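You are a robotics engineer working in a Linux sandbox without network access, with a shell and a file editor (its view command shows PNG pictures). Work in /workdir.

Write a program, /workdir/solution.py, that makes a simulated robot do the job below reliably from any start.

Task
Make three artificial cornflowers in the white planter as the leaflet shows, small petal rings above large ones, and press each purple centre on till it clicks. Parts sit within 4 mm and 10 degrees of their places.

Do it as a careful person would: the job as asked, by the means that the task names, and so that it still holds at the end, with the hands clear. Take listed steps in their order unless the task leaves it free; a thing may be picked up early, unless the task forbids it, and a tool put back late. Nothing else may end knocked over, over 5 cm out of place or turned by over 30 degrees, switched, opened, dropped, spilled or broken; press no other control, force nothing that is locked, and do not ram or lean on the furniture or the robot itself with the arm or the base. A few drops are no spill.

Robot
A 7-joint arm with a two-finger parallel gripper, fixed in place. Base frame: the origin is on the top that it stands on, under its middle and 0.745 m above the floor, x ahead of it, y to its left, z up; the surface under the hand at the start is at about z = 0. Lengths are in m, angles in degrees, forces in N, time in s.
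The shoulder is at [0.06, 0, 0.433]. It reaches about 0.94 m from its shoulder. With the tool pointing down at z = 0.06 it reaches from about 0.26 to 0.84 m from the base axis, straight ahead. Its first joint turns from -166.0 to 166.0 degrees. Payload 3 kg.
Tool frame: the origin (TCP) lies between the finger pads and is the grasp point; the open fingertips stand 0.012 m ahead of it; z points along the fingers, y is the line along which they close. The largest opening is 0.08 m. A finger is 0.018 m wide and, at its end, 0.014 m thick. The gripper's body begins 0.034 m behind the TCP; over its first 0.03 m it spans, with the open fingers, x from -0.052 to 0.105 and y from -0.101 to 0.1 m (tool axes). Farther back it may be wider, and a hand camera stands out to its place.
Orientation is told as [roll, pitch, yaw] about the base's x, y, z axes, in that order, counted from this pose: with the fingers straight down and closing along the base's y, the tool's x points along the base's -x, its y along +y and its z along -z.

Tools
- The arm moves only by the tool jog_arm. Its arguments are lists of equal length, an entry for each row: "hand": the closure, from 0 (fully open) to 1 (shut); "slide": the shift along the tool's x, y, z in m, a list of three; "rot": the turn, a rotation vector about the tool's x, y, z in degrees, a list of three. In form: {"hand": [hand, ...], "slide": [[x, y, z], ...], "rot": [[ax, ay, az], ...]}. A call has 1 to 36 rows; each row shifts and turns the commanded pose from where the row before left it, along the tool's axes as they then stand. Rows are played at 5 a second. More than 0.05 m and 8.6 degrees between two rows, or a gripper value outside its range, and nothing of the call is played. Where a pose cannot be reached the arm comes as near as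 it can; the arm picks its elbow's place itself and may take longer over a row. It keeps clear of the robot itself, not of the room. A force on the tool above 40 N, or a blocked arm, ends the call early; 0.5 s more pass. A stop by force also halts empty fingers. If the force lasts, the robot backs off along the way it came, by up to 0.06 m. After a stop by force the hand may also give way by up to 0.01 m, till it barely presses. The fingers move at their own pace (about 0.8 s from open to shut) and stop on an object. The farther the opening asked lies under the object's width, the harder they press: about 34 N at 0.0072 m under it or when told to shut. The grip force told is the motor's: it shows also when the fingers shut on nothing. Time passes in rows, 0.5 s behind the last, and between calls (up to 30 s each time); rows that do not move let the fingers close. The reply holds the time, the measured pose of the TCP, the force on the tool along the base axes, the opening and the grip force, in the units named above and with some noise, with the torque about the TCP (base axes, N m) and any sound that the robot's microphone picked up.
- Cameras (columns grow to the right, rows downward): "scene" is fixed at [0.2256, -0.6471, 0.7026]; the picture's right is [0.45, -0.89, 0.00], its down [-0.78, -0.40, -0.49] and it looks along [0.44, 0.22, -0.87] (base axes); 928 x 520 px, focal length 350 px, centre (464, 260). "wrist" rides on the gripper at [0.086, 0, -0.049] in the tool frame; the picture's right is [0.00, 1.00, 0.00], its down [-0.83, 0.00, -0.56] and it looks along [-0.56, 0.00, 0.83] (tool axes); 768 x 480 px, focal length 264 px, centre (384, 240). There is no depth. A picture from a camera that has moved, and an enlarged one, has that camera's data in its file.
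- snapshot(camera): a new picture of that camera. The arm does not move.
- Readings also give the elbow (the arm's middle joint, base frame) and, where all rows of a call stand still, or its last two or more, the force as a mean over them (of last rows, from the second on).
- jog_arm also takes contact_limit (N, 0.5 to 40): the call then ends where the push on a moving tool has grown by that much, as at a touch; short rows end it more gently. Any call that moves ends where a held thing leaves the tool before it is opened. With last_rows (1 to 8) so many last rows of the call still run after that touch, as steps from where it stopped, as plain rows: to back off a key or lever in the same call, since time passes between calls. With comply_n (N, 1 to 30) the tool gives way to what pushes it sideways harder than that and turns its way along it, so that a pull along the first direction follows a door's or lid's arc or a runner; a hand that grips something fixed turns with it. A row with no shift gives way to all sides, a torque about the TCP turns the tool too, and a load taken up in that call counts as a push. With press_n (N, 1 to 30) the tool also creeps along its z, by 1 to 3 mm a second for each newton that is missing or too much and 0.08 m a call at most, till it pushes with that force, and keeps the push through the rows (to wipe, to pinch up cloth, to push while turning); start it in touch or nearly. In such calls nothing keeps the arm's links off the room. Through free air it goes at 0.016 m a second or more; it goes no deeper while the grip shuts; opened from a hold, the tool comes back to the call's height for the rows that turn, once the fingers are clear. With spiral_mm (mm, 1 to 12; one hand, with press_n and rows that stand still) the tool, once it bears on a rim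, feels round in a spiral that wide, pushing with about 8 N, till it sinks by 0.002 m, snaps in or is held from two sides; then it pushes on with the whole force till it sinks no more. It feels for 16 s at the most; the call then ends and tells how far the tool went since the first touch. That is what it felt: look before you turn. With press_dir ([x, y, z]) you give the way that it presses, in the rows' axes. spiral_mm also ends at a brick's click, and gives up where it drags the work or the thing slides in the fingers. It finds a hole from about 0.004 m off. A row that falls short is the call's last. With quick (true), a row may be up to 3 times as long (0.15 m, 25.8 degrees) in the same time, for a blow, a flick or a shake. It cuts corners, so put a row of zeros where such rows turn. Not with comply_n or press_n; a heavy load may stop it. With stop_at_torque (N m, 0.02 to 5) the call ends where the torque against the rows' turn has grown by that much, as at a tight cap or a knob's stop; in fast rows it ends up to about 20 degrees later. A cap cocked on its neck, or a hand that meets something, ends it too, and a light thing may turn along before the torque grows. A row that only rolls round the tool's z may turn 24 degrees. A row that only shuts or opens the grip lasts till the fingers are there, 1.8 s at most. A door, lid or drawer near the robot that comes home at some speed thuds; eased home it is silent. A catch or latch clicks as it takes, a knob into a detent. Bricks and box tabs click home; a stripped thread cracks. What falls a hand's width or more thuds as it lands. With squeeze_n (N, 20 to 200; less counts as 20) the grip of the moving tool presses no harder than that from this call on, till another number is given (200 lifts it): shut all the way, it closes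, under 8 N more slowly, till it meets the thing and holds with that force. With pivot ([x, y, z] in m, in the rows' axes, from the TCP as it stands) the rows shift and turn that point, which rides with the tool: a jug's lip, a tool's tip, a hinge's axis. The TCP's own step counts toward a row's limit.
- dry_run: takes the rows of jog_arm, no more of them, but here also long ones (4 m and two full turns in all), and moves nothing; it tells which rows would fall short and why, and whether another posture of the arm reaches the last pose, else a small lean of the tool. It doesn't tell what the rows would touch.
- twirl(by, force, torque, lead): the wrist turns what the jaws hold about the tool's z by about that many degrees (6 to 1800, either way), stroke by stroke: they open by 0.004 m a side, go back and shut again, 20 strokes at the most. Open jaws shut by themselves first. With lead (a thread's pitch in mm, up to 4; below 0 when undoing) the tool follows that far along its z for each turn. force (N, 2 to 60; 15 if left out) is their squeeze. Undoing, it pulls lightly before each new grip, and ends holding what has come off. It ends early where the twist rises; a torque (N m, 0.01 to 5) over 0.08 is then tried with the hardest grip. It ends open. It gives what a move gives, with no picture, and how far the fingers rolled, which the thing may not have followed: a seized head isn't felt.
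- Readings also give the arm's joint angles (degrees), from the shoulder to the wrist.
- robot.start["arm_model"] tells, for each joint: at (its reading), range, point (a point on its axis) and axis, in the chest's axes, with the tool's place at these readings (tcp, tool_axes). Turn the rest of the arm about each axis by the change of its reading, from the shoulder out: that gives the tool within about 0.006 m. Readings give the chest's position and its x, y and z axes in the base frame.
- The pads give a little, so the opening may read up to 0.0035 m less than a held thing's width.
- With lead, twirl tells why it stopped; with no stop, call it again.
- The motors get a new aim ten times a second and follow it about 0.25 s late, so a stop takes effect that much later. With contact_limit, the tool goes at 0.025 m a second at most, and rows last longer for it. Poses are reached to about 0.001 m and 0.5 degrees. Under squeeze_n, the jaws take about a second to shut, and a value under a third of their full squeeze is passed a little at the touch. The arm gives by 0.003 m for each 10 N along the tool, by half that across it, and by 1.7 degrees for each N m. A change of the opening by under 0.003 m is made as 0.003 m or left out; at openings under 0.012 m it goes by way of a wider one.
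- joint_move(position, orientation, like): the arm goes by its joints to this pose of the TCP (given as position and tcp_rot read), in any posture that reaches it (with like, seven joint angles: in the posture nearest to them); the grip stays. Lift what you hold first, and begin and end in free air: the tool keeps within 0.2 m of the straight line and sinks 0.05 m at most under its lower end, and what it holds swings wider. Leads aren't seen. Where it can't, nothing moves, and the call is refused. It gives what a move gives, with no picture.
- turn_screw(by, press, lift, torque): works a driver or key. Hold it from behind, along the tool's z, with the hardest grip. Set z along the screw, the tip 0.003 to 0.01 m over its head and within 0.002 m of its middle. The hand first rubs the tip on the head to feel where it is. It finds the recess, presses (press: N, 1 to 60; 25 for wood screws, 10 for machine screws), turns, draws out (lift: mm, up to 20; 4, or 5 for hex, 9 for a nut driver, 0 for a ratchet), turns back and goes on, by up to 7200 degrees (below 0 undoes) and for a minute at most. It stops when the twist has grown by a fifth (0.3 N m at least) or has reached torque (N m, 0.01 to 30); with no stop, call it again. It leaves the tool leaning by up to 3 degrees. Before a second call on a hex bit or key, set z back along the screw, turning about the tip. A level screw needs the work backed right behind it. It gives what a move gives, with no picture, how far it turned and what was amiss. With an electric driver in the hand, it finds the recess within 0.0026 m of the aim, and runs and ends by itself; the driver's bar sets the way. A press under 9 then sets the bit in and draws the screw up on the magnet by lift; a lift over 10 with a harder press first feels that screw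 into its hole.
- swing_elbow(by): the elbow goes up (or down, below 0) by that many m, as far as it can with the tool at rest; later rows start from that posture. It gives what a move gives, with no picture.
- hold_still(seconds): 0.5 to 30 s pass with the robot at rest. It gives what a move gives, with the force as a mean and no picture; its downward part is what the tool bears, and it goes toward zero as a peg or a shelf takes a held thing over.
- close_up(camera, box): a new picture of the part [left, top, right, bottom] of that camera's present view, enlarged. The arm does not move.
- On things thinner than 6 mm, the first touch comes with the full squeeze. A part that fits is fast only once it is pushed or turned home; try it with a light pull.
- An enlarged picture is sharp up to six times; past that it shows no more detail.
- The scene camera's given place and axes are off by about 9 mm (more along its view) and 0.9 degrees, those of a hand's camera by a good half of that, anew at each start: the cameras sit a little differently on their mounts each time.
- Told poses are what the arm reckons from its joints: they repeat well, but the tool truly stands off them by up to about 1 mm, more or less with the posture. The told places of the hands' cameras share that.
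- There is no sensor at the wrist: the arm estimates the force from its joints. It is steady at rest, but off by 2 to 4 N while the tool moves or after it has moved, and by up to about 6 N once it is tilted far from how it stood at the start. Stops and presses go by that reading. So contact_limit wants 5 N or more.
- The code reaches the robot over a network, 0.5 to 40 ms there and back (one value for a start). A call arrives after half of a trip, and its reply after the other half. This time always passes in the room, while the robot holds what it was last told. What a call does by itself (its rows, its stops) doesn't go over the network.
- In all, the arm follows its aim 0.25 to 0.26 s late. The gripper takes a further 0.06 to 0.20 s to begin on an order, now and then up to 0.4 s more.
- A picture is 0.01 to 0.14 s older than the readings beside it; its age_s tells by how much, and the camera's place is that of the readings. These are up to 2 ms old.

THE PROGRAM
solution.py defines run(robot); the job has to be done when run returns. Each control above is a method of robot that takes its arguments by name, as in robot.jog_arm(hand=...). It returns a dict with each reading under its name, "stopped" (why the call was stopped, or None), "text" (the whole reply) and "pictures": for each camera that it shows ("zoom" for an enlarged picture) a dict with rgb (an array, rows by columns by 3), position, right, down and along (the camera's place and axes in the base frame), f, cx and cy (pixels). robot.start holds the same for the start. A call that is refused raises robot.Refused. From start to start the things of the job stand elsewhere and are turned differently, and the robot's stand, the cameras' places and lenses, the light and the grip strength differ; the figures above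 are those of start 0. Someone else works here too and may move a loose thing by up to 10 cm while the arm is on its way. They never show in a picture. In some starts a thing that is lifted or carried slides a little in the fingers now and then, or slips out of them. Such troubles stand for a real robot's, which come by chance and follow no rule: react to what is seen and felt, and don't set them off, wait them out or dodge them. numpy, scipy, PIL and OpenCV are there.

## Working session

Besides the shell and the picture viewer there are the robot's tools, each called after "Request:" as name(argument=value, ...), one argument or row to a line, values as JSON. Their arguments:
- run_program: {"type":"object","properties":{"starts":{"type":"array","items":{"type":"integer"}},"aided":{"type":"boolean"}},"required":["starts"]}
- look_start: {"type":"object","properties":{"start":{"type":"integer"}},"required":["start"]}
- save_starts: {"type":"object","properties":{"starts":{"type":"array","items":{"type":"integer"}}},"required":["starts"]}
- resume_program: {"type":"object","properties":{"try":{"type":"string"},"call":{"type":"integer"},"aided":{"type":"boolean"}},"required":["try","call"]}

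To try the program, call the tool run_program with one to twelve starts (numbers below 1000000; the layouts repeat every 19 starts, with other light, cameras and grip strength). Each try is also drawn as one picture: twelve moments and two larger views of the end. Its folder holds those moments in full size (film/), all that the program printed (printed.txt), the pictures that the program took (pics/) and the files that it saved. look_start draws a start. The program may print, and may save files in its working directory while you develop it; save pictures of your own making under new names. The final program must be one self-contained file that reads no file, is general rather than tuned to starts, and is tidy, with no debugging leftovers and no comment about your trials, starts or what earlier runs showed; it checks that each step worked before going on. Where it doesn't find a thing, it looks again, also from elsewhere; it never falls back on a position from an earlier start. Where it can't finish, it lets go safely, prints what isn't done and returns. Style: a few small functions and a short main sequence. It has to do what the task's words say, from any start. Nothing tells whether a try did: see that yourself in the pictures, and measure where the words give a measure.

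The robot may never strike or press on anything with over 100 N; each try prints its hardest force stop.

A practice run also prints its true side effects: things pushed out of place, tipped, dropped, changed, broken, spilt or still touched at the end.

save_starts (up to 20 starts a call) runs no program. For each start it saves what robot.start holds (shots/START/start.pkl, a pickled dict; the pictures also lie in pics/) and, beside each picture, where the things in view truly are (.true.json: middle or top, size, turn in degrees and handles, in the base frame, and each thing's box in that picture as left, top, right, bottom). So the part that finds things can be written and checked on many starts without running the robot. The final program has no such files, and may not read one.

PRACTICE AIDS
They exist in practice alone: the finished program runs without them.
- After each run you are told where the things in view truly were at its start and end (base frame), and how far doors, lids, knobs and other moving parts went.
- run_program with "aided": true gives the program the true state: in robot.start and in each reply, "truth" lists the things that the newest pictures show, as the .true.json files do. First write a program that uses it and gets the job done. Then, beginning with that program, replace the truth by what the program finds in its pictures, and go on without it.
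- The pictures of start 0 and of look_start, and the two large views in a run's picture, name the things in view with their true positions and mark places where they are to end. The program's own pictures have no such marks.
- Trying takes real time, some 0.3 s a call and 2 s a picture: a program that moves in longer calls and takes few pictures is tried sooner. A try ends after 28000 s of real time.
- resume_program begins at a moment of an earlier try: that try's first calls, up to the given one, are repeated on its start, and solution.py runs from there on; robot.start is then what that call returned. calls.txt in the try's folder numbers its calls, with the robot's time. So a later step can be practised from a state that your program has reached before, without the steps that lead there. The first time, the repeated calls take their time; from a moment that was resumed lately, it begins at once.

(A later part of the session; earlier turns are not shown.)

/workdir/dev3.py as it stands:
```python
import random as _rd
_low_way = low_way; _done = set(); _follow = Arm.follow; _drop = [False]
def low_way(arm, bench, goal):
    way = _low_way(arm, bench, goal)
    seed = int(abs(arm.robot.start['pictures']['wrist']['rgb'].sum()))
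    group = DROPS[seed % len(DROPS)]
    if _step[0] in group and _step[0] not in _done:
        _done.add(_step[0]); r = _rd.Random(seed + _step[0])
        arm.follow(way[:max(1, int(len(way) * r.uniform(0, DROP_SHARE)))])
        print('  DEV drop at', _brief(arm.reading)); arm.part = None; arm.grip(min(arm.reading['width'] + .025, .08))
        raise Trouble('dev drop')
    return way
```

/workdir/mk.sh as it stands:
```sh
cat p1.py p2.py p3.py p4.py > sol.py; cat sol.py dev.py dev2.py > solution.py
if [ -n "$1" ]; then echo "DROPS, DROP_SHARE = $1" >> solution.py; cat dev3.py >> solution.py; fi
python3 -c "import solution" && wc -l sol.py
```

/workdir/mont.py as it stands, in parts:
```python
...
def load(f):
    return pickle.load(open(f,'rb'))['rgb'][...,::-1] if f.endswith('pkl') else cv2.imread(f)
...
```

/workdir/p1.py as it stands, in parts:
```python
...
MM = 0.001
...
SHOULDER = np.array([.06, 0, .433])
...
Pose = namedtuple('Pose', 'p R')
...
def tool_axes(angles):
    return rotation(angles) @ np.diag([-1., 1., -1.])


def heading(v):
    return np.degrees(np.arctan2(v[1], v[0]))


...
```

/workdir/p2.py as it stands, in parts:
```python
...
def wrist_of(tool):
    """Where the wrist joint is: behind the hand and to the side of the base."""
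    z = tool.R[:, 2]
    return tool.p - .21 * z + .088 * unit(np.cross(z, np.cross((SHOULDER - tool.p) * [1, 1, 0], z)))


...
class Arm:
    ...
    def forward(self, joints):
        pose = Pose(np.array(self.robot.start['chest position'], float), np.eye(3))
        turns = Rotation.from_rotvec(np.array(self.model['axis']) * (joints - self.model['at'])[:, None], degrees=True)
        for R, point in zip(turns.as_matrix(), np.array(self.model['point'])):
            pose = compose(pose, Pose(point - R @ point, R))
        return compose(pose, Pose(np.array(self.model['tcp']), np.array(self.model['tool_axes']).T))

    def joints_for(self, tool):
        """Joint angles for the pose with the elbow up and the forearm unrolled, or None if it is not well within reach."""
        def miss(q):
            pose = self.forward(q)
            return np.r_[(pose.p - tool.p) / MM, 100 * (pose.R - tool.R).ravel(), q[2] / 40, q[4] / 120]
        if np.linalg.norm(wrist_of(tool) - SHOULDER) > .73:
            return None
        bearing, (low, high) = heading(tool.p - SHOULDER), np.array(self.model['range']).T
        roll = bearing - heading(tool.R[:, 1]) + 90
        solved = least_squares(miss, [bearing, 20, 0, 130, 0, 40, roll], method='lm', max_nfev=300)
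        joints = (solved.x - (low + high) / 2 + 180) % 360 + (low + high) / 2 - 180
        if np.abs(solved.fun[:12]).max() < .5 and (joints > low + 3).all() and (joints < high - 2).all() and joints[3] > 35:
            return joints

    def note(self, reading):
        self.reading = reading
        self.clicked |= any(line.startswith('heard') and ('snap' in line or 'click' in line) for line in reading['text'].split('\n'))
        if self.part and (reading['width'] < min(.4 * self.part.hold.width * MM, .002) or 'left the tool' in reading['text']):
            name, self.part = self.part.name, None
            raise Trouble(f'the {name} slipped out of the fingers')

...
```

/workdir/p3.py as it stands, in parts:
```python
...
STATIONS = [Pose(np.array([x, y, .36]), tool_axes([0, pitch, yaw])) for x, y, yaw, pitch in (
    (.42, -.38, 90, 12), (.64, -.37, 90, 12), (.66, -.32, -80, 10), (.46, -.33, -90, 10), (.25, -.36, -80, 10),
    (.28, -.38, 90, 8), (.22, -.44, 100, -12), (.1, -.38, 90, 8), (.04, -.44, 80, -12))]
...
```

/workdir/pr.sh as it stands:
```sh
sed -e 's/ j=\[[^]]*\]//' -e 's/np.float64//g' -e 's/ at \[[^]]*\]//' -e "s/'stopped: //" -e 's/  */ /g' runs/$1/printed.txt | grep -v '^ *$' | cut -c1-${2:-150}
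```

```bash
cd /workdir && cat > t16.py <<'E'
from ov import *
class R: start=pickle.load(open('shots/0/start.pkl','rb'))
arm=Arm(R); print(arm.model['range'])
for p in ([.15,-.4,.01],[.43,-.48,.01],[.75,-.43,.01],[.7,-.28,.01]):
    print(p,''.join('.' if arm.joints_for(Pose(np.array(p),tool_axes([0,0,y]))) is not None else 'X' for y in range(-180,180,5)))
E
python3 t16.py
python3 - <<'E'
import re
s=open('/workdir/p2.py').read()
a=s.index("        def miss(q):"); b=s.index("    def note(")
s=s[:a]+'''        def miss(q):
            pose, over = self.forward(q), q - np.clip(q, low + 7, high - 7)
            return np.r_[(pose.p - tool.p) / MM, 100 * (pose.R - tool.R).ravel(), q[2] / 40, q[4] / 120, over]
        if np.linalg.norm(wrist_of(tool) - SHOULDER) > .73:
            return None
        bearing, (low, high) = heading(tool.p - SHOULDER), np.array(self.model['range']).T
        roll = (bearing - heading(tool.R[:, 1]) + 270 - (low[6] + high[6]) / 2) % 360 - 180 + (low[6] + high[6]) / 2
        solved = least_squares(miss, [bearing, 20, 0, 130, 0, 40, roll], method='lm', max_nfev=300)
        joints = solved.x
        if np.abs(solved.fun[:12]).max() < .5 and np.abs(solved.fun[12:]).max() < 3 and joints[3] > 35:
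            return joints

'''+s[b:]
open('/workdir/p2.py','w').write(s)
E
cd /workdir; bash mk.sh; python3 t16.py; python3 - <<'E'
from ov import *
class R: start=pickle.load(open('shots/0/start.pkl','rb'))
arm=Arm(R)
for p in ([.15,-.4,.01],[.43,-.48,.01],[.75,-.43,.01]):
    Q=[arm.joints_for(Pose(np.array(p),tool_axes([0,0,y]))) for y in range(-180,180,5)]
    print([q.round().tolist() for q in Q if q is not None and abs(q[2])>8])
print([arm.joints_for(s) is not None for s in STATIONS])
E
```

```text
[[-164.0, 164.0], [-99.0, 99.0], [-164.0, 164.0], [6.0, 174.0], [-164.0, 164.0], [-33.0, 179.0], [-209.0, 119.0]]
[0.15, -0.4, 0.01] ..............................................................XXXXXXXX..
[0.43, -0.48, 0.01] XXX................................................................XXXXX
[0.75, -0.43, 0.01] XXXXXXXXXXXXXXXXXXXXXXXXXXXXXXXXXXXXXXXXXXXXXXXXXXXXXXXXXXXXXXXXXXXXXXXX
[0.7, -0.28, 0.01] .XXXXXXX................................................................
1027 sol.py
[[-164.0, 164.0], [-99.0, 99.0], [-164.0, 164.0], [6.0, 174.0], [-164.0, 164.0], [-33.0, 179.0], [-209.0, 119.0]]
[0.15, -0.4, 0.01] ........................................................................
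[0.43, -0.48, 0.01] ........................................................................
[0.75, -0.43, 0.01] XXXXXXXXXXXXXXXXXXXXXXXXXXXXXXXXXXXXXXXXXXXXXXXXXXXXXXXXXXXXXXXXXXXXXXXX
[0.7, -0.28, 0.01] ........................................................................
[]
[[-40.0, 56.0, -11.0, 104.0, 24.0, 23.0, 112.0], [-64.0, 56.0, 10.0, 104.0, -23.0, 22.0, -202.0], [-69.0, 57.0, 15.0, 103.0, -31.0, 24.0, -202.0], [-36.0, 57.0, -15.0, 103.0, 31.0, 24.0, 112.0]]
[]
[True, True, True, True, True, True, True, True, True]
```

```bash
cd /workdir && python3 t15.py | grep -c 'no room'; bash mk.sh '[[0,1,2,9],[3,4,5,10],[6,7,8,11],[12,13,14,15,16]], .7'
```

```text
6
1027 sol.py
```

Request:
run_program(
  starts=[36,37,38,39,40,41,42,43],
  aided=true,
)

```text
start 36: the program ran to its end; ended at 207 s after 151 calls; force stops 0; side effects: fl stem2 is still touched; picture: runs/016_start36/film.png
truly, at the start (base frame, m): flower planter middle [0.423, -0.349, 0.029], turned -5.0 degrees; short flower stem middle [0.143, -0.216, 0.073], turned 0.0 degrees; leaf pair middle [0.087, -0.286, 0.024], turned 8.0 degrees; flower cup middle [0.069, -0.406, 0.033], turned 0.0 degrees; large blue petal ring middle [0.766, -0.252, 0.015], turned 0.0 degrees; small blue petal ring middle [0.629, -0.34, 0.016], turned 0.0 degrees; long flower stem middle [0.215, -0.218, 0.091], turned 0.0 degrees; leaf pair middle [0.199, -0.285, 0.024], turned -6.0 degrees; flower cup middle [0.144, -0.406, 0.033], turned 0.0 degrees; large yellow petal ring middle [0.656, -0.252, 0.015], turned 0.0 degrees; small yellow petal ring middle [0.781, -0.34, 0.016], turned 0.0 degrees; short flower stem middle [0.068, -0.216, 0.073], turned 0.0 degrees; leaf pair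 middle [0.143, -0.341, 0.024], turned 3.0 degrees; flower cup middle [0.219, -0.405, 0.033], turned 0.0 degrees; pink bud ring middle [0.705, -0.36, 0.02], turned 0.0 degrees; flower centre middle [0.63, -0.435, 0.017], turned 0.0 degrees
truly, at the end (base frame, m): flower planter middle [0.423, -0.349, 0.029], turned -5.0 degrees; short flower stem middle [0.142, -0.216, 0.073], turned 0.0 degrees; leaf pair middle [0.087, -0.287, 0.024], turned 8.0 degrees; flower cup middle [0.068, -0.407, 0.033], turned 0.0 degrees; large blue petal ring middle [0.766, -0.252, 0.015], turned 0.0 degrees; small blue petal ring middle [0.629, -0.34, 0.016], turned 0.0 degrees; long flower stem middle [0.423, -0.349, 0.103], turned -152.0 degrees; leaf pair middle [0.199, -0.286, 0.024], turned -6.0 degrees; flower cup middle [0.143, -0.406, 0.033], turned 0.0 degrees; large yellow petal ring middle [0.656, -0.252, 0.015], turned 0.0 degrees; small yellow petal ring middle [0.781, -0.34, 0.016], turned 0.0 degrees; short flower stem middle [0.42, -0.408, 0.335], turned 10.0 degrees; leaf pair middle [0.143, -0.341, 0.024], turned 3.0 degrees; flower cup middle [0.218, -0.406, 0.033], turned 0.0 degrees; pink bud ring middle [0.705, -0.36, 0.02], turned 0.0 degrees; flower centre middle [0.63, -0.435, 0.017], turned 0.0 degrees
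j=[-88, 10, -2, 163, 7, 42, -179] w=0.0053 
Trouble: a pose is out of reach.
  planter [[0.3317, -0.3408, 0.055], [0.4242, -0.3482, 0.055], [0.5152, -0.3567, 0.0553]] [-0.0005 -0.0009 -0.0114 -0.0026 -0.0045 -0.0101]
Trouble: a pose is out of reach.
  planter [[0.3314, -0.3409, 0.055], [0.4222, -0.3481, 0.055], [0.5148, -0.3567, 0.0553]] [-0.0005 -0.0009 -0.0114 -0.0026 -0.0045 -0.0101]
Trouble: a pose is out of reach.
  planter [[0.3312, -0.3408, 0.055], [0.4222, -0.3481, 0.055], [0.5147, -0.3566, 0.0553]] [-0.0005 -0.0009 -0.0114 -0.0026 -0.0045 -0.0101]
Trouble: a pose is out of reach.
  planter [[0.3314, -0.341, 0.055], [0.4222, -0.3481, 0.055], [0.5149, -0.3569, 0.0553]] [-0.0005 -0.0009 -0.0114 -0.0026 -0.0045 -0.0101]
Trouble: a pose is out of reach.
  planter [[0.3316, -0.3407, 0.055], [0.4242, -0.3482, 0.055], [0.5151, -0.3565, 0.0553]] [-0.0005 -0.0009 -0.0114 -0.0026 -0.0045 -0.0101]
Trouble: a pose is out of reach.
Not finished: the short stem could not be put on.
mem 362

start 37: the program ran to its end; ended at 1702 s after 1166 calls; force stops 0; side effects: none; picture: runs/016_start37/film.png
truly, at the start (base frame, m): flower planter middle [0.411, -0.304, 0.029], turned 5.0 degrees; short flower stem middle [0.136, -0.25, 0.073], turned -1.0 degrees; leaf pair middle [0.079, -0.319, 0.024], turned 7.0 degrees; flower cup middle [0.058, -0.438, 0.033], turned -1.0 degrees; large blue petal ring middle [0.759, -0.271, 0.015], turned -3.0 degrees; small blue petal ring middle [0.617, -0.351, 0.016], turned -3.0 degrees; long flower stem middle [0.209, -0.253, 0.091], turned -1.0 degrees; leaf pair middle [0.191, -0.32, 0.024], turned -7.0 degrees; flower cup middle [0.133, -0.439, 0.033], turned -1.0 degrees; large yellow petal ring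 middle [0.649, -0.264, 0.015], turned -3.0 degrees; small yellow petal ring middle [0.769, -0.359, 0.016], turned -3.0 degrees; short flower stem middle [0.061, -0.248, 0.073], turned -1.0 degrees; leaf pair middle [0.134, -0.374, 0.024], turned 2.0 degrees; flower cup middle [0.208, -0.441, 0.033], turned -1.0 degrees; pink bud ring middle [0.692, -0.375, 0.02], turned -3.0 degrees; flower centre middle [0.613, -0.446, 0.017], turned -3.0 degrees
truly, at the end (base frame, m): flower planter middle [0.411, -0.304, 0.029], turned 5.0 degrees; short flower stem middle [0.319, -0.312, 0.085], turned -24.0 degrees; leaf pair middle [0.319, -0.312, 0.096], turned 30.0 degrees; flower cup middle [0.319, -0.312, 0.162], turned 36.0 degrees; large blue petal ring middle [0.319, -0.313, 0.168], turned -77.0 degrees; small blue petal ring middle [0.617, -0.351, 0.016], turned 0.0 degrees; long flower stem middle [0.41, -0.304, 0.103], turned 5.0 degrees; leaf pair middle [0.411, -0.304, 0.118], turned -10.0 degrees; flower cup middle [0.41, -0.304, 0.197], turned 99.0 degrees; large yellow petal ring middle [0.411, -0.304, 0.203], turned -49.0 degrees; small yellow petal ring middle [0.769, -0.359, 0.016], turned -3.0 degrees; short flower stem middle [0.502, -0.295, 0.085], turned 65.0 degrees; leaf pair middle [0.502, -0.295, 0.096], turned 40.0 degrees; flower cup middle [0.502, -0.295, 0.162], turned 31.0 degrees; pink bud ring middle [0.571, -0.319, 0.018], turned -35.0 degrees; flower centre middle [0.613, -0.446, 0.017], turned -3.0 degrees
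13, -0.2956, 0.0542]] [-0.0043 -0.0053  0.0075  0.0053  0.001   0.0031]
  fit pink bud ring [300, 301] at [ 0.5056 -0.2948  0.1623] d=[4.3 0.4 1.6] tilt=0.1 s=0.31 c=0.14
  lying 12s pink bud ring 234 [320, 321, 322, 323, 324, 325] mid=[ 0.5715 -0.3188  0.016 ] tilt=73 s=0.43 true [([0.571, -0.319, 0.018], 74)]
  survey 27s 6 missing [] [('pink bud ring', [0.582, -0.32, 0.013])]
Trouble: there is no room to take the pink bud ring.
  planter [[0.3184, -0.3129, 0.0545], [0.41, -0.3042, 0.0543], [0.5016, -0.2956, 0.0542]] [-0.0043 -0.0053  0.0075  0.0053  0.001   0.0031]
  fit pink bud ring [328, 329] at [ 0.5056 -0.2947  0.1628] d=[4.  0.5 2.1] tilt=0.4 s=0.30 c=0.13
  lying 15s pink bud ring 229 [348, 349, 350, 351, 352, 353] mid=[ 0.5716 -0.3189  0.016 ] tilt=74 s=0.42 true [([0.571, -0.319, 0.018], 74)]
  survey 30s 6 missing [] [('pink bud ring', [0.582, -0.32, 0.013])]
Trouble: there is no room to take the pink bud ring.
Not finished: the pink bud ring could not be put on.
mem 379

start 38: the program ran to its end; ended at 206 s after 147 calls; force stops 0; side effects: fl stem2 is still touched; picture: runs/016_start38/film.png
truly, at the start (base frame, m): flower planter middle [0.416, -0.319, 0.029], turned -26.0 degrees; short flower stem middle [0.138, -0.255, 0.073], turned -1.0 degrees; leaf pair middle [0.08, -0.324, 0.024], turned 7.0 degrees; flower cup middle [0.059, -0.443, 0.033], turned -1.0 degrees; large blue petal ring middle [0.766, -0.252, 0.015], turned 0.0 degrees; small blue petal ring middle [0.629, -0.34, 0.016], turned 0.0 degrees; long flower stem middle [0.21, -0.259, 0.091], turned -1.0 degrees; leaf pair middle [0.192, -0.326, 0.024], turned -7.0 degrees; flower cup middle [0.134, -0.445, 0.033], turned -1.0 degrees; large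 yellow petal ring middle [0.656, -0.252, 0.015], turned 0.0 degrees; small yellow petal ring middle [0.781, -0.34, 0.016], turned 0.0 degrees; short flower stem middle [0.063, -0.253, 0.073], turned -1.0 degrees; leaf pair middle [0.135, -0.38, 0.024], turned 2.0 degrees; flower cup middle [0.209, -0.446, 0.033], turned -1.0 degrees; pink bud ring middle [0.705, -0.36, 0.02], turned 0.0 degrees; flower centre middle [0.63, -0.435, 0.017], turned 0.0 degrees
truly, at the end (base frame, m): flower planter middle [0.416, -0.319, 0.029], turned -26.0 degrees; short flower stem middle [0.137, -0.255, 0.073], turned -1.0 degrees; leaf pair middle [0.08, -0.324, 0.024], turned 7.0 degrees; flower cup middle [0.059, -0.443, 0.033], turned -1.0 degrees; large blue petal ring middle [0.766, -0.252, 0.015], turned 0.0 degrees; small blue petal ring middle [0.629, -0.34, 0.016], turned 0.0 degrees; long flower stem middle [0.415, -0.319, 0.103], turned 22.0 degrees; leaf pair middle [0.192, -0.326, 0.024], turned -7.0 degrees; flower cup middle [0.134, -0.445, 0.033], turned -1.0 degrees; large yellow petal ring middle [0.656, -0.252, 0.015], turned 0.0 degrees; small yellow petal ring middle [0.781, -0.34, 0.016], turned 0.0 degrees; short flower stem middle [0.42, -0.407, 0.336], turned 10.0 degrees; leaf pair middle [0.135, -0.38, 0.024], turned 2.0 degrees; flower cup middle [0.209, -0.446, 0.033], turned -1.0 degrees; pink bud ring middle [0.705, -0.36, 0.02], turned 0.0 degrees; flower centre middle [0.63, -0.435, 0.017], turned 0.0 degrees
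 -10, 157, 15, 46, -179] w=0.0052 
Trouble: a pose is out of reach.
  planter [[0.3332, -0.278, 0.0556], [0.4149, -0.3174, 0.0553], [0.4978, -0.3585, 0.0551]] [-0.0049 -0.0016  0.0033  0.007  -0.0043 -0.0012]
Trouble: a pose is out of reach.
  planter [[0.3331, -0.2782, 0.0556], [0.4149, -0.3174, 0.0553], [0.4976, -0.3586, 0.0551]] [-0.0049 -0.0016  0.0033  0.007  -0.0043 -0.0012]
Trouble: a pose is out of reach.
  planter [[0.3332, -0.2786, 0.0556], [0.4149, -0.3174, 0.0553], [0.4977, -0.3591, 0.0551]] [-0.0049 -0.0016  0.0033  0.007  -0.0043 -0.0012]
Trouble: a pose is out of reach.
  planter [[0.3332, -0.2788, 0.0556], [0.4149, -0.3174, 0.0553], [0.4977, -0.3593, 0.0551]] [-0.0049 -0.0016  0.0033  0.007  -0.0043 -0.0012]
Trouble: a pose is out of reach.
  planter [[0.333, -0.2784, 0.0556], [0.4149, -0.3174, 0.0553], [0.4976, -0.3589, 0.0551]] [-0.0049 -0.0016  0.0033  0.007  -0.0043 -0.0012]
Trouble: a pose is out of reach.
Not finished: the short stem could not be put on.
mem 365

start 39: the program ran to its end; ended at 207 s after 151 calls; force stops 0; side effects: fl stem2 is still touched; picture: runs/016_start39/film.png
truly, at the start (base frame, m): flower planter middle [0.415, -0.299, 0.029], turned -23.0 degrees; short flower stem middle [0.136, -0.261, 0.073], turned 0.0 degrees; leaf pair middle [0.08, -0.331, 0.024], turned 8.0 degrees; flower cup middle [0.062, -0.452, 0.033], turned 0.0 degrees; large blue petal ring middle [0.758, -0.247, 0.015], turned 1.0 degrees; small blue petal ring middle [0.623, -0.337, 0.016], turned 1.0 degrees; long flower stem middle [0.209, -0.263, 0.091], turned 0.0 degrees; leaf pair middle [0.192, -0.331, 0.024], turned -6.0 degrees; flower cup middle [0.137, -0.451, 0.033], turned 0.0 degrees; large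 yellow petal ring middle [0.648, -0.249, 0.015], turned 1.0 degrees; small yellow petal ring middle [0.775, -0.334, 0.016], turned 1.0 degrees; short flower stem middle [0.061, -0.262, 0.073], turned 0.0 degrees; leaf pair middle [0.137, -0.386, 0.024], turned 3.0 degrees; flower cup middle [0.212, -0.45, 0.033], turned 0.0 degrees; pink bud ring middle [0.7, -0.356, 0.02], turned 1.0 degrees; flower centre middle [0.626, -0.432, 0.017], turned 1.0 degrees
truly, at the end (base frame, m): flower planter middle [0.415, -0.299, 0.029], turned -23.0 degrees; short flower stem middle [0.136, -0.261, 0.073], turned 0.0 degrees; leaf pair middle [0.08, -0.331, 0.024], turned 8.0 degrees; flower cup middle [0.062, -0.452, 0.033], turned 0.0 degrees; large blue petal ring middle [0.758, -0.247, 0.015], turned 1.0 degrees; small blue petal ring middle [0.623, -0.337, 0.016], turned 1.0 degrees; long flower stem middle [0.415, -0.299, 0.103], turned 25.0 degrees; leaf pair middle [0.192, -0.331, 0.024], turned -6.0 degrees; flower cup middle [0.137, -0.451, 0.033], turned 0.0 degrees; large yellow petal ring middle [0.648, -0.249, 0.015], turned 1.0 degrees; small yellow petal ring middle [0.775, -0.334, 0.016], turned 1.0 degrees; short flower stem middle [0.42, -0.406, 0.335], turned 7.0 degrees; leaf pair middle [0.137, -0.386, 0.024], turned 3.0 degrees; flower cup middle [0.212, -0.45, 0.033], turned 0.0 degrees; pink bud ring middle [0.7, -0.356, 0.02], turned 1.0 degrees; flower centre middle [0.626, -0.432, 0.017], turned 1.0 degrees
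 14, -2, 155, 5, 47, -179] w=0.0052 
Trouble: a pose is out of reach.
  planter [[0.3305, -0.2641, 0.0541], [0.4146, -0.2988, 0.0539], [0.5001, -0.3362, 0.0538]] [-0.0064  0.0051 -0.0007 -0.0084  0.0073 -0.0057]
Trouble: a pose is out of reach.
  planter [[0.3307, -0.2646, 0.0541], [0.4154, -0.3005, 0.0539], [0.5002, -0.3365, 0.0538]] [-0.0064  0.0051 -0.0007 -0.0084  0.0073 -0.0057]
Trouble: a pose is out of reach.
  planter [[0.3307, -0.2641, 0.0541], [0.4146, -0.2988, 0.0539], [0.5002, -0.3362, 0.0538]] [-0.0064  0.0051 -0.0007 -0.0084  0.0073 -0.0057]
Trouble: a pose is out of reach.
  planter [[0.3308, -0.2643, 0.0541], [0.4164, -0.2996, 0.0539], [0.5003, -0.3364, 0.0538]] [-0.0064  0.0051 -0.0007 -0.0084  0.0073 -0.0057]
Trouble: a pose is out of reach.
  planter [[0.3305, -0.264, 0.0541], [0.4146, -0.2988, 0.0539], [0.5, -0.3362, 0.0538]] [-0.0064  0.0051 -0.0007 -0.0084  0.0073 -0.0057]
Trouble: a pose is out of reach.
Not finished: the short stem could not be put on.
mem 362

start 40: the program ran to its end; ended at 617 s after 385 calls; force stops 0; side effects: fl stem2 is still touched; picture: runs/016_start40/film.png
truly, at the start (base frame, m): flower planter middle [0.413, -0.325, 0.029], turned -9.0 degrees; short flower stem middle [0.136, -0.235, 0.073], turned -2.0 degrees; leaf pair middle [0.078, -0.303, 0.024], turned 6.0 degrees; flower cup middle [0.054, -0.422, 0.033], turned -2.0 degrees; large blue petal ring middle [0.757, -0.252, 0.015], turned 3.0 degrees; small blue petal ring middle [0.625, -0.346, 0.016], turned 3.0 degrees; long flower stem middle [0.209, -0.24, 0.091], turned -2.0 degrees; leaf pair middle [0.19, -0.307, 0.024], turned -8.0 degrees; flower cup middle [0.129, -0.425, 0.033], turned -2.0 degrees; large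 yellow petal ring middle [0.648, -0.257, 0.015], turned 3.0 degrees; small yellow petal ring middle [0.777, -0.339, 0.016], turned 3.0 degrees; short flower stem middle [0.061, -0.232, 0.073], turned -2.0 degrees; leaf pair middle [0.132, -0.36, 0.024], turned 1.0 degrees; flower cup middle [0.204, -0.428, 0.033], turned -2.0 degrees; pink bud ring middle [0.702, -0.363, 0.02], turned 3.0 degrees; flower centre middle [0.63, -0.441, 0.017], turned 3.0 degrees
truly, at the end (base frame, m): flower planter middle [0.413, -0.325, 0.029], turned -9.0 degrees; short flower stem middle [0.136, -0.235, 0.073], turned -2.0 degrees; leaf pair middle [0.077, -0.303, 0.024], turned 6.0 degrees; flower cup middle [0.054, -0.422, 0.033], turned -2.0 degrees; large blue petal ring middle [0.757, -0.252, 0.015], turned 3.0 degrees; small blue petal ring middle [0.625, -0.346, 0.016], turned 3.0 degrees; long flower stem middle [0.413, -0.325, 0.103], turned -52.0 degrees; leaf pair middle [0.178, -0.325, 0.015], turned -21.0 degrees; flower cup middle [0.129, -0.425, 0.033], turned 4.0 degrees; large yellow petal ring middle [0.648, -0.257, 0.015], turned 3.0 degrees; small yellow petal ring middle [0.777, -0.339, 0.016], turned 3.0 degrees; short flower stem middle [0.42, -0.407, 0.335], turned 8.0 degrees; leaf pair middle [0.143, -0.371, 0.024], turned -41.0 degrees; flower cup middle [0.204, -0.428, 0.033], turned -2.0 degrees; pink bud ring middle [0.702, -0.363, 0.02], turned 3.0 degrees; flower centre middle [0.63, -0.441, 0.017], turned 3.0 degrees
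, 11, -2, 161, 8, 44, -179] w=0.0053 
Trouble: a pose is out of reach.
  planter [[0.3221, -0.3114, 0.0559], [0.4126, -0.3255, 0.056], [0.5034, -0.3397, 0.0562]] [ 0.001  -0.0027  0.0029 -0.0063 -0.0103  0.0092]
Trouble: a pose is out of reach.
  planter [[0.3219, -0.3115, 0.0559], [0.4125, -0.3257, 0.056], [0.5032, -0.3398, 0.0562]] [ 0.001  -0.0027  0.0029 -0.0063 -0.0103  0.0092]
Trouble: a pose is out of reach.
  planter [[0.3221, -0.3114, 0.0559], [0.4137, -0.3246, 0.056], [0.5035, -0.3397, 0.0562]] [ 0.001  -0.0027  0.0029 -0.0063 -0.0103  0.0092]
Trouble: a pose is out of reach.
  planter [[0.3221, -0.3113, 0.0559], [0.4127, -0.3255, 0.056], [0.5034, -0.3396, 0.0562]] [ 0.001  -0.0027  0.0029 -0.0063 -0.0103  0.0092]
Trouble: a pose is out of reach.
  planter [[0.3221, -0.3115, 0.0559], [0.4127, -0.3257, 0.056], [0.5035, -0.3399, 0.0562]] [ 0.001  -0.0027  0.0029 -0.0063 -0.0103  0.0092]
Trouble: a pose is out of reach.
Not finished: the short stem could not be put on.
mem 390

start 41: the program ran to its end; ended at 205 s after 151 calls; force stops 0; side effects: fl stem2 is still touched; picture: runs/016_start41/film.png
truly, at the start (base frame, m): flower planter middle [0.43, -0.326, 0.029], turned 3.0 degrees; short flower stem middle [0.142, -0.252, 0.073], turned 3.0 degrees; leaf pair middle [0.09, -0.325, 0.024], turned 11.0 degrees; flower cup middle [0.078, -0.446, 0.033], turned 3.0 degrees; large blue petal ring middle [0.766, -0.252, 0.015], turned 0.0 degrees; small blue petal ring middle [0.629, -0.34, 0.016], turned 0.0 degrees; long flower stem middle [0.215, -0.25, 0.091], turned 3.0 degrees; leaf pair middle [0.202, -0.318, 0.024], turned -3.0 degrees; flower cup middle [0.153, -0.441, 0.033], turned 3.0 degrees; large yellow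 petal ring middle [0.656, -0.252, 0.015], turned 0.0 degrees; small yellow petal ring middle [0.781, -0.34, 0.016], turned 0.0 degrees; short flower stem middle [0.067, -0.256, 0.073], turned 3.0 degrees; leaf pair middle [0.149, -0.376, 0.024], turned 6.0 degrees; flower cup middle [0.228, -0.437, 0.033], turned 3.0 degrees; pink bud ring middle [0.705, -0.36, 0.02], turned 0.0 degrees; flower centre middle [0.63, -0.435, 0.017], turned 0.0 degrees
truly, at the end (base frame, m): flower planter middle [0.43, -0.326, 0.029], turned 3.0 degrees; short flower stem middle [0.142, -0.252, 0.073], turned 3.0 degrees; leaf pair middle [0.09, -0.325, 0.024], turned 11.0 degrees; flower cup middle [0.078, -0.446, 0.033], turned 3.0 degrees; large blue petal ring middle [0.766, -0.252, 0.015], turned 0.0 degrees; small blue petal ring middle [0.629, -0.34, 0.016], turned 0.0 degrees; long flower stem middle [0.43, -0.326, 0.103], turned 20.0 degrees; leaf pair middle [0.202, -0.318, 0.024], turned -3.0 degrees; flower cup middle [0.153, -0.441, 0.033], turned 3.0 degrees; large yellow petal ring middle [0.656, -0.252, 0.015], turned 0.0 degrees; small yellow petal ring middle [0.781, -0.34, 0.016], turned 0.0 degrees; short flower stem middle [0.42, -0.407, 0.336], turned 11.0 degrees; leaf pair middle [0.149, -0.376, 0.024], turned 6.0 degrees; flower cup middle [0.228, -0.437, 0.033], turned 3.0 degrees; pink bud ring middle [0.705, -0.36, 0.02], turned 0.0 degrees; flower centre middle [0.63, -0.435, 0.017], turned 0.0 degrees
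-3, 157, 11, 45, -178] w=0.0053 
Trouble: a pose is out of reach.
  planter [[0.3386, -0.3318, 0.0547], [0.4305, -0.3268, 0.0548], [0.5219, -0.3219, 0.0549]] [-0.0018 -0.0004 -0.0026 -0.0055  0.0044  0.0025]
Trouble: a pose is out of reach.
  planter [[0.3385, -0.3316, 0.0547], [0.4303, -0.3266, 0.0548], [0.5217, -0.3216, 0.0549]] [-0.0018 -0.0004 -0.0026 -0.0055  0.0044  0.0025]
Trouble: a pose is out of reach.
  planter [[0.3386, -0.3315, 0.0547], [0.4304, -0.3266, 0.0548], [0.5219, -0.3217, 0.0549]] [-0.0018 -0.0004 -0.0026 -0.0055  0.0044  0.0025]
Trouble: a pose is out of reach.
  planter [[0.3385, -0.3316, 0.0547], [0.4304, -0.3266, 0.0548], [0.5219, -0.3217, 0.0549]] [-0.0018 -0.0004 -0.0026 -0.0055  0.0044  0.0025]
Trouble: a pose is out of reach.
  planter [[0.3383, -0.3316, 0.0547], [0.4303, -0.3267, 0.0548], [0.5218, -0.3217, 0.0549]] [-0.0018 -0.0004 -0.0026 -0.0055  0.0044  0.0025]
Trouble: a pose is out of reach.
Not finished: the short stem could not be put on.
mem 362

start 42: the program ran to its end; ended at 1185 s after 733 calls; force stops 0; side effects: none; picture: runs/016_start42/film.png
truly, at the start (base frame, m): flower planter middle [0.418, -0.303, 0.029], turned 7.0 degrees; short flower stem middle [0.13, -0.257, 0.073], turned 2.0 degrees; leaf pair middle [0.077, -0.329, 0.024], turned 10.0 degrees; flower cup middle [0.063, -0.45, 0.033], turned 2.0 degrees; large blue petal ring middle [0.763, -0.242, 0.015], turned 4.0 degrees; small blue petal ring middle [0.632, -0.338, 0.016], turned 4.0 degrees; long flower stem middle [0.203, -0.256, 0.091], turned 2.0 degrees; leaf pair middle [0.189, -0.325, 0.024], turned -4.0 degrees; flower cup middle [0.138, -0.447, 0.033], turned 2.0 degrees; large yellow petal ring middle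 [0.653, -0.249, 0.015], turned 4.0 degrees; small yellow petal ring middle [0.783, -0.329, 0.016], turned 4.0 degrees; short flower stem middle [0.055, -0.26, 0.073], turned 2.0 degrees; leaf pair middle [0.135, -0.382, 0.024], turned 5.0 degrees; flower cup middle [0.213, -0.444, 0.033], turned 2.0 degrees; pink bud ring middle [0.709, -0.354, 0.02], turned 4.0 degrees; flower centre middle [0.638, -0.433, 0.017], turned 4.0 degrees
truly, at the end (base frame, m): flower planter middle [0.418, -0.303, 0.029], turned 7.0 degrees; short flower stem middle [0.327, -0.314, 0.085], turned -25.0 degrees; leaf pair middle [0.204, -0.321, 0.036], turned 22.0 degrees; flower cup middle [0.063, -0.45, 0.033], turned 2.0 degrees; large blue petal ring middle [0.763, -0.242, 0.015], turned 4.0 degrees; small blue petal ring middle [0.632, -0.338, 0.016], turned 4.0 degrees; long flower stem middle [0.418, -0.302, 0.103], turned 27.0 degrees; leaf pair middle [0.192, -0.324, 0.025], turned -4.0 degrees; flower cup middle [0.138, -0.447, 0.033], turned 2.0 degrees; large yellow petal ring middle [0.653, -0.249, 0.015], turned 4.0 degrees; small yellow petal ring middle [0.783, -0.329, 0.016], turned 4.0 degrees; short flower stem middle [0.509, -0.291, 0.085], turned 66.0 degrees; leaf pair middle [0.135, -0.382, 0.024], turned 5.0 degrees; flower cup middle [0.213, -0.444, 0.033], turned 2.0 degrees; pink bud ring middle [0.709, -0.354, 0.02], turned 4.0 degrees; flower centre middle [0.638, -0.433, 0.017], turned 4.0 degrees
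.3274, -0.3142, 0.0538], [0.4189, -0.3026, 0.0538], [0.5102, -0.291, 0.0538]] [ 0.0005  0.0032  0.0069  0.0002 -0.0031  0.0038]
  fit leaf pair [218, 219] at [ 0.3268 -0.3137  0.0782] d=[-0.3  0.7 -1.1] tilt=0.8 s=0.29 c=0.09
  lying 8s leaf pair 2067 [238, 239, 240, 241, 242, 243] mid=[ 0.2048 -0.3202  0.0343] tilt=22 s=0.68 true [([0.204, -0.321, 0.036], 22), ([0.192, -0.324, 0.025], 12), ([0.135, -0.382, 0.024], 0)]
  lying 9s leaf pair 295 [244, 245, 246, 247, 248, 249] mid=[ 0.2097 -0.3251  0.0208] tilt=144 s=0.31 true [([0.204, -0.321, 0.036], 22), ([0.192, -0.324, 0.025], 12), ([0.135, -0.382, 0.024], 0)]
  lying 8s leaf pair 281 [250, 251, 252, 253, 254, 255] mid=[ 0.1723 -0.3223  0.0368] tilt=89 s=0.27 true [([0.204, -0.321, 0.036], 22), ([0.192, -0.324, 0.025], 12), ([0.135, -0.382, 0.024], 0)]
  survey 48s 13 missing ['leaf pair'] [('leaf pair', [0.199, -0.322, 0.02])]
Trouble: there is no room to take the leaf pair.
Not finished: the leaf pair could not be put on.
mem 390

start 43: the program ran to its end; ended at 391 s after 264 calls; force stops 0; side effects: none; picture: runs/016_start43/film.png
truly, at the start (base frame, m): flower planter middle [0.418, -0.302, 0.029], turned 2.0 degrees; short flower stem middle [0.14, -0.226, 0.073], turned -5.0 degrees; leaf pair middle [0.079, -0.291, 0.024], turned 3.0 degrees; flower cup middle [0.05, -0.409, 0.033], turned -5.0 degrees; large blue petal ring middle [0.765, -0.248, 0.015], turned -2.0 degrees; small blue petal ring middle [0.625, -0.331, 0.016], turned -2.0 degrees; long flower stem middle [0.213, -0.234, 0.091], turned -5.0 degrees; leaf pair middle [0.19, -0.3, 0.024], turned -11.0 degrees; flower cup middle [0.125, -0.415, 0.033], turned -5.0 degrees; large yellow petal ring middle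 [0.655, -0.244, 0.015], turned -2.0 degrees; small yellow petal ring middle [0.777, -0.337, 0.016], turned -2.0 degrees; short flower stem middle [0.066, -0.22, 0.073], turned -5.0 degrees; leaf pair middle [0.13, -0.351, 0.024], turned -2.0 degrees; flower cup middle [0.2, -0.421, 0.033], turned -5.0 degrees; pink bud ring middle [0.701, -0.354, 0.02], turned -2.0 degrees; flower centre middle [0.623, -0.426, 0.017], turned -2.0 degrees
truly, at the end (base frame, m): flower planter middle [0.418, -0.302, 0.029], turned 2.0 degrees; short flower stem middle [0.326, -0.305, 0.085], turned -38.0 degrees; leaf pair middle [0.326, -0.306, 0.096], turned 27.0 degrees; flower cup middle [0.05, -0.409, 0.033], turned -5.0 degrees; large blue petal ring middle [0.765, -0.248, 0.015], turned -2.0 degrees; small blue petal ring middle [0.625, -0.331, 0.016], turned -2.0 degrees; long flower stem middle [0.418, -0.302, 0.103], turned 12.0 degrees; leaf pair middle [0.19, -0.3, 0.024], turned -11.0 degrees; flower cup middle [0.125, -0.416, 0.033], turned -5.0 degrees; large yellow petal ring middle [0.655, -0.244, 0.015], turned -2.0 degrees; small yellow petal ring middle [0.777, -0.337, 0.016], turned -2.0 degrees; short flower stem middle [0.51, -0.298, 0.085], turned 77.0 degrees; leaf pair middle [0.13, -0.351, 0.024], turned -2.0 degrees; flower cup middle [0.2, -0.422, 0.033], turned -5.0 degrees; pink bud ring middle [0.701, -0.354, 0.02], turned -2.0 degrees; flower centre middle [0.623, -0.426, 0.017], turned -2.0 degrees
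ed: the arm was blocked (forearm on something outside)']
Trouble: the arm was stopped on its way.
   ! t=383.0 p=[0.3273, -0.2962, 0.4831] r=[-2.8, 0.3, 30.1] j=[-128, -70, 55, 136, 52, 95, -124] w=0.0798 ['the forearm leant on something, up to 10 N', 'hardest press of base, trunk or arm so far: 42 N']
   ! t=385.8 p=[0.3278, -0.2958, 0.5324] r=[-2.8, 0.3, 30.1] j=[-130, -68, 51, 130, 48, 99, -122] w=0.0798 ['the forearm leant on something, up to 9 N', 'hardest press of base, trunk or arm so far: 42 N']
   ! t=387.9 p=[0.3174, -0.3058, 0.5611] r=[-6.1, 0.6, 35.0] j=[-123, -59, 46, 129, 42, 92, -123] w=0.0798 ['the forearm leant on something, up to 76 N', 'hardest press of base, trunk or arm so far: 42 N', 'stopped: the arm was blocked']
Trouble: the arm was stopped on its way.
Not finished: the leaf pair could not be put on.
   ! t=390.9 p=[0.4207, -0.38, 0.36] r=[0.1, 12.0, 90.2] j=[-46, -2, 1, 135, -13, 40, -125] w=0.0798 ['hardest press of base, trunk or arm so far: 42 N']
mem 361
```

```bash
cd /workdir; grep -v 'fit ' runs/016_start43/printed.txt | tail -22 | cut -c1-230 | sed 's/  */ /g'; tail -32 runs/016_start43/calls.txt | tr '\n' ';'
```

```text
 ! t=368.2 p=[0.3227, -0.3025, 0.3102] r=[-0.6, 0.2, 27.0] j=[-130, -76, 78, 148, 72, 84, -126] w=0.0497 ['the upper arm leant on something, up to 41 N', 'hardest press of base, trunk or arm so far: 42 N', 'stopped: the arm was 
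Trouble: the arm was stopped on its way.
 ! t=369.6 p=[0.3227, -0.3026, 0.3101] r=[-0.6, 0.2, 27.0] j=[-130, -76, 78, 148, 72, 84, -126] w=0.0696 ['the upper arm leant on something, up to 10 N', 'hardest press of base, trunk or arm so far: 42 N']
 ! t=372.1 p=[0.3232, -0.3023, 0.3599] r=[-0.6, 0.2, 27.0] j=[-130, -76, 70, 145, 66, 88, -125] w=0.0696 ['hardest press of base, trunk or arm so far: 42 N']
 ! t=373.1 p=[0.3264, -0.3, 0.3667] r=[-1.3, 0.2, 28.1] j=[-129, -75, 69, 145, 65, 88, -125] w=0.0696 ['the forearm leant on something, up to 31 N', 'hardest press of base, trunk or arm so far: 42 N', 'stopped: the arm was block
Trouble: the arm was stopped on its way.
 ! t=374.2 p=[0.3265, -0.3, 0.3667] r=[-1.3, 0.2, 28.1] j=[-129, -75, 69, 145, 65, 88, -125] w=0.0798 ['the forearm leant on something, up to 9 N', 'hardest press of base, trunk or arm so far: 42 N']
 ! t=376.7 p=[0.3265, -0.2996, 0.4168] r=[-1.3, 0.2, 28.1] j=[-130, -74, 63, 141, 60, 92, -124] w=0.0798 ['the forearm leant on something, up to 7 N', 'hardest press of base, trunk or arm so far: 42 N']
 ! t=377.6 p=[0.3273, -0.2992, 0.4213] r=[-1.6, 0.4, 28.4] j=[-130, -74, 62, 141, 59, 92, -124] w=0.0798 ['the forearm leant on something, up to 16 N', 'hardest press of base, trunk or arm so far: 42 N', 'stopped: the arm was bl
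Trouble: the arm was stopped on its way.
 ! t=378.5 p=[0.3273, -0.2991, 0.4213] r=[-1.6, 0.4, 28.4] j=[-130, -74, 62, 141, 59, 92, -124] w=0.0798 ['the forearm leant on something, up to 13 N', 'hardest press of base, trunk or arm so far: 42 N']
 ! t=381.0 p=[0.3279, -0.298, 0.4711] r=[-1.6, 0.4, 28.4] j=[-131, -72, 57, 136, 54, 97, -123] w=0.0798 ['the forearm leant on something, up to 11 N', 'hardest press of base, trunk or arm so far: 42 N']
 ! t=382.1 p=[0.3273, -0.2962, 0.4831] r=[-2.8, 0.3, 30.1] j=[-128, -70, 55, 136, 52, 95, -124] w=0.0798 ['the forearm leant on something, up to 47 N', 'hardest press of base, trunk or arm so far: 42 N', 'stopped: the arm was bl
Trouble: the arm was stopped on its way.
 ! t=383.0 p=[0.3273, -0.2962, 0.4831] r=[-2.8, 0.3, 30.1] j=[-128, -70, 55, 136, 52, 95, -124] w=0.0798 ['the forearm leant on something, up to 10 N', 'hardest press of base, trunk or arm so far: 42 N']
 ! t=385.8 p=[0.3278, -0.2958, 0.5324] r=[-2.8, 0.3, 30.1] j=[-130, -68, 51, 130, 48, 99, -122] w=0.0798 ['the forearm leant on something, up to 9 N', 'hardest press of base, trunk or arm so far: 42 N']
 ! t=387.9 p=[0.3174, -0.3058, 0.5611] r=[-6.1, 0.6, 35.0] j=[-123, -59, 46, 129, 42, 92, -123] w=0.0798 ['the forearm leant on something, up to 76 N', 'hardest press of base, trunk or arm so far: 42 N', 'stopped: the arm was bl
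Trouble: the arm was stopped on its way.
Not finished: the leaf pair could not be put on.
 ! t=390.9 p=[0.4207, -0.38, 0.36] r=[0.1, 12.0, 90.2] j=[-46, -2, 1, 135, -13, 40, -125] w=0.0798 ['hardest press of base, trunk or arm so far: 42 N']
mem 361
 
233 351.6 s hold_still;234 351.6 s close_up;235 352.4 s jog_arm;236 353.6 s jog_arm;237 354.6 s hold_still;238 356.1 s jog_arm;239 357.0 s jog_arm;240 357.9 s jog_arm;241 359.2 s jog_arm;242 359.2 s close_up;243 360.9 s jog_arm;244 360.9 s close_up;245 362.4 s jog_arm;246 363.3 s joint_move;247 364.4 s jog_arm;248 366.6 s jog_arm;249 367.3 s jog_arm;250 368.2 s joint_move;251 369.6 s jog_arm;252 372.1 s jog_arm;253 373.1 s joint_move;254 374.2 s jog_arm;255 376.7 s jog_arm;256 377.6 s joint_move;257 378.5 s jog_arm;258 381.0 s jog_arm;259 382.1 s joint_move;260 383.0 s jog_arm;261 385.8 s jog_arm;262 387.9 s joint_move;263 390.9 s joint_move;264 390.9 s close_up;
```

```bash
cd /workdir && bash pr.sh 016_start40 230 | grep -v planter | head -32; bash pr.sh 016_start37 200 | grep -A400 '== 0 cup' | grep -v planter | grep -v ' fit ' | head -60
```

```text
 survey 16s 17 missing [] []
== 1 long stem t=63.7
 fit long stem [27, 28] d=[-0.4 0. -0.1] tilt=2.3 s=0.71 c=0.75
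 got 1s t=105.5 p=[0.206, -0.2422, 0.1761] r=[-2.4, -35.3, 120.5] w=0.0054 
 DEV drop at t=108.1 p=[0.2437, -0.2615, 0.2214] r=[-3.1, -35.2, 123.7] w=0.0054 
Trouble: dev drop.
 fit stem tip [31, 32] d=[ 8.7 -1.6 -0.9] tilt=0.4 s=0.04 c=0.00
 lying 4s long stem 1919 [51, 52, 53, 54, 55, 56] mid=[ 0.1751 -0.3506 0.0162] tilt=90 s=0.70 true [([0.175, -0.349, 0.015], 90)]
 lying 8s leaf pair 297 [57, 58, 59, 60, 61, 62] mid=[ 0.1857 -0.3041 0.0167] tilt=102 s=0.26 true [([0.077, -0.303, 0.024], 0), ([0.193, -0.316, 0.024], 42), ([0.143, -0.371, 0.024], 41)]
 lying 8s leaf pair 294 [63, 64, 65, 66, 67, 68] mid=[ 0.1323 -0.3626 0.0126] tilt=109 s=0.28 true [([0.077, -0.303, 0.024], 0), ([0.193, -0.316, 0.024], 42), ([0.143, -0.371, 0.024], 41)]
 lying 9s leaf pair 226 [69, 70, 71, 72, 73, 74] mid=[ 0.2069 -0.3395 0.0132] tilt=39 s=0.22 true [([0.077, -0.303, 0.024], 0), ([0.193, -0.316, 0.024], 42), ([0.143, -0.371, 0.024], 41)]
 lying 10s leaf pair 129 [75, 76, 77, 78, 79, 80] mid=[ 0.1658 -0.3916 0.0085] tilt=141 s=0.24 true [([0.077, -0.303, 0.024], 0), ([0.193, -0.316, 0.024], 42), ([0.143, -0.371, 0.024], 41)]
 lying 9s leaf pair 297 [81, 82, 83, 84, 85, 86] mid=[ 0.1868 -0.3043 0.0143] tilt=101 s=0.26 true [([0.077, -0.303, 0.024], 0), ([0.193, -0.316, 0.024], 42), ([0.143, -0.371, 0.024], 41)]
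 lying 9s leaf pair 294 [87, 88, 89, 90, 91, 92] mid=[ 0.1322 -0.3627 0.0129] tilt=109 s=0.28 true [([0.077, -0.303, 0.024], 0), ([0.193, -0.316, 0.024], 42), ([0.143, -0.371, 0.024], 41)]
 lying 9s leaf pair 226 [93, 94, 95, 96, 97, 98] mid=[ 0.2062 -0.3388 0.0146] tilt=38 s=0.23 true [([0.077, -0.303, 0.024], 0), ([0.193, -0.316, 0.024], 42), ([0.143, -0.371, 0.024], 41)]
 lying 9s leaf pair 129 [99, 100, 101, 102, 103, 104] mid=[ 0.1658 -0.391 0.008 ] tilt=141 s=0.23 true [([0.077, -0.303, 0.024], 0), ([0.193, -0.316, 0.024], 42), ([0.143, -0.371, 0.024], 41)]
 survey 108s 15 missing ['leaf pair', 'leaf pair'] [('long stem', [0.225, -0.285, 0.017])]
 fit long stem [105, 106] d=[-1.3 0.3 -0.2] tilt=90.1 s=0.52 c=0.43
 got 1s t=510.9 p=[0.142, -0.3957, 0.0537] r=[0.1, 0.3, 52.9] w=0.0043 
 fit long stem [107] d=[-0.2 -0.4 -0.3] tilt=50.2 s=0.56 c=0.40
 fit socket [108, 109] d=[ 0.3 0. -1. ] tilt=0.0 s=0.96 c=1.00
 fit long stem [110] d=[ 0.6 -0.1 -1.3] tilt=0.5 s=0.54 c=0.42
 ! t=543.4 p=[0.4231, -0.3264, 0.1595] r=[-173.2, 89.4, 177.8] w=0.0043 ['stopped in row 28: F']
 fit long stem [111] d=[ 0. -0.9 0.2] tilt=0.4 s=0.48 c=0.36
 put 1s t=548.4 p=[0.4472, -0.3301, 0.1595] r=[-170.6, 89.5, -179.7] w=0.0173 
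 fit stem tip [112, 113] d=[ 0.6 0.7 -1.8] tilt=0.1 s=0.95 c=1.00
== 2 short stem t=556.2
 fit short stem [114, 115] d=[ 0.4 -0.5 -0.1] tilt=0.3 s=0.66 c=0.72
 got 1s t=583.3 p=[0.061, -0.2331, 0.141] r=[-0.2, -35.1, 78.6] w=0.0053 
Trouble: a pose is out of reach.
Trouble: a pose is out of reach.
Trouble: a pose is out of reach.
== 0 cup t=570.7
 got 1s t=598.1 p=[0.0576, -0.4388, 0.0745] r=[0.1, -0.2, -41.3] w=0.0048 
 DEV drop at t=599.9 p=[0.0744, -0.4303, 0.0782] r=[0.3, 0.1, -39.2] w=0.0048 
Trouble: dev drop.
 survey 9s 11 missing [] []
 got 1s t=687.2 p=[0.0739, -0.4311, 0.0755] r=[0.1, 0.0, -39.7] w=0.0048 
 put 2s t=718.5 p=[0.319, -0.312, 0.2004] r=[0.0, -0.3, -9.3] w=0.0166 
== 1 cup t=723.3
 got 1s t=753.4 p=[0.1321, -0.4404, 0.0741] r=[0.2, 0.2, -36.9] w=0.0052 
 DEV drop at t=756.8 p=[0.2122, -0.401, 0.1407] r=[0.6, -0.5, -24.8] w=0.0048 
Trouble: dev drop.
 survey 9s 10 missing [] []
 got 1s t=843.2 p=[0.2116, -0.4012, 0.075] r=[-0.2, 0.0, -79.3] w=0.0052 
 put 1s t=871.5 p=[0.4092, -0.3034, 0.2374] r=[0.2, -0.9, 5.6] w=0.017 
== 2 cup t=876.3
 got 1s t=904.2 p=[0.2061, -0.442, 0.0741] r=[0.1, 0.1, -19.7] w=0.0048 
 DEV drop at t=906.4 p=[0.2264, -0.4322, 0.1339] r=[0.4, 0.2, -16.1] w=0.0048 
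 ! t=907.7 p=[0.2264, -0.4321, 0.1338] r=[0.0, 0.0, -16.1] w=0.03 ['heard: thud']
Trouble: dev drop.
 survey 8s 9 missing [] []
 got 1s t=992.2 p=[0.2254, -0.4333, 0.0752] r=[0.0, -0.4, 5.0] w=0.0052 
 put 1s t=1025.2 p=[0.5008, -0.2957, 0.2026] r=[-0.2, -0.2, 35.3] w=0.017 
== 0 large blue ring t=1030.1
 got 1s t=1062.0 p=[0.7572, -0.2711, 0.0516] r=[-0.6, -0.6, 64.0] w=0.0551 
 put 2s t=1096.2 p=[0.3173, -0.3114, 0.2058] r=[-0.5, 0.0, -9.5] w=0.074 
== 1 large yellow ring t=1101.1
 got 1s t=1129.7 p=[0.6471, -0.2652, 0.0518] r=[-0.3, -0.7, 50.5] w=0.0548 
 put 2s t=1159.3 p=[0.4093, -0.3031, 0.2394] r=[-0.5, 0.3, 5.2] w=0.0736 
== 2 pink bud ring t=1164.2
 got 1s t=1195.5 p=[0.6907, -0.3758, 0.0626] r=[0.1, -0.8, 7.4] w=0.04 
 DEV drop at t=1199.5 p=[0.5943, -0.3341, 0.1238] r=[0.2, -0.1, 21.6] w=0.04 
Trouble: dev drop.
 lying 16s pink bud ring 229 [236, 237, 238, 239, 240, 241] mid=[ 0.5715 -0.3188 0.0159] tilt=74 s=0.43 true [([0.571, -0.319, 0.018], 74)]
 survey 32s 6 missing [] [('pink bud ring', [0.582, -0.32, 0.013])]
Trouble: there is no room to take the pink bud ring.
 lying 16s pink bud ring 234 [264, 265, 266, 267, 268, 269] mid=[ 0.5713 -0.3189 0.0163] tilt=72 s=0.42 true [([0.571, -0.319, 0.018], 74)]
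 survey 34s 6 missing [] [('pink bud ring', [0.582, -0.32, 0.013])]
Trouble: there is no room to take the pink bud ring.
 lying 13s pink bud ring 223 [292, 293, 294, 295, 296, 297] mid=[ 0.5717 -0.3191 0.0161] tilt=74 s=0.41 true [([0.571, -0.319, 0.018], 74)]
 survey 30s 6 missing [] [('pink bud ring', [0.582, -0.321, 0.013])]
Trouble: there is no room to take the pink bud ring.
 lying 12s pink bud ring 234 [320, 321, 322, 323, 324, 325] mid=[ 0.5715 -0.3188 0.016 ] tilt=73 s=0.43 true [([0.571, -0.319, 0.018], 74)]
 survey 27s 6 missing [] [('pink bud ring', [0.582, -0.32, 0.013])]
Trouble: there is no room to take the pink bud ring.
 lying 15s pink bud ring 229 [348, 349, 350, 351, 352, 353] mid=[ 0.5716 -0.3189 0.016 ] tilt=74 s=0.42 true [([0.571, -0.319, 0.018], 74)]
 survey 30s 6 missing [] [('pink bud ring', [0.582, -0.32, 0.013])]
Trouble: there is no room to take the pink bud ring.
Not finished: the pink bud ring could not be put on.
mem 379
```

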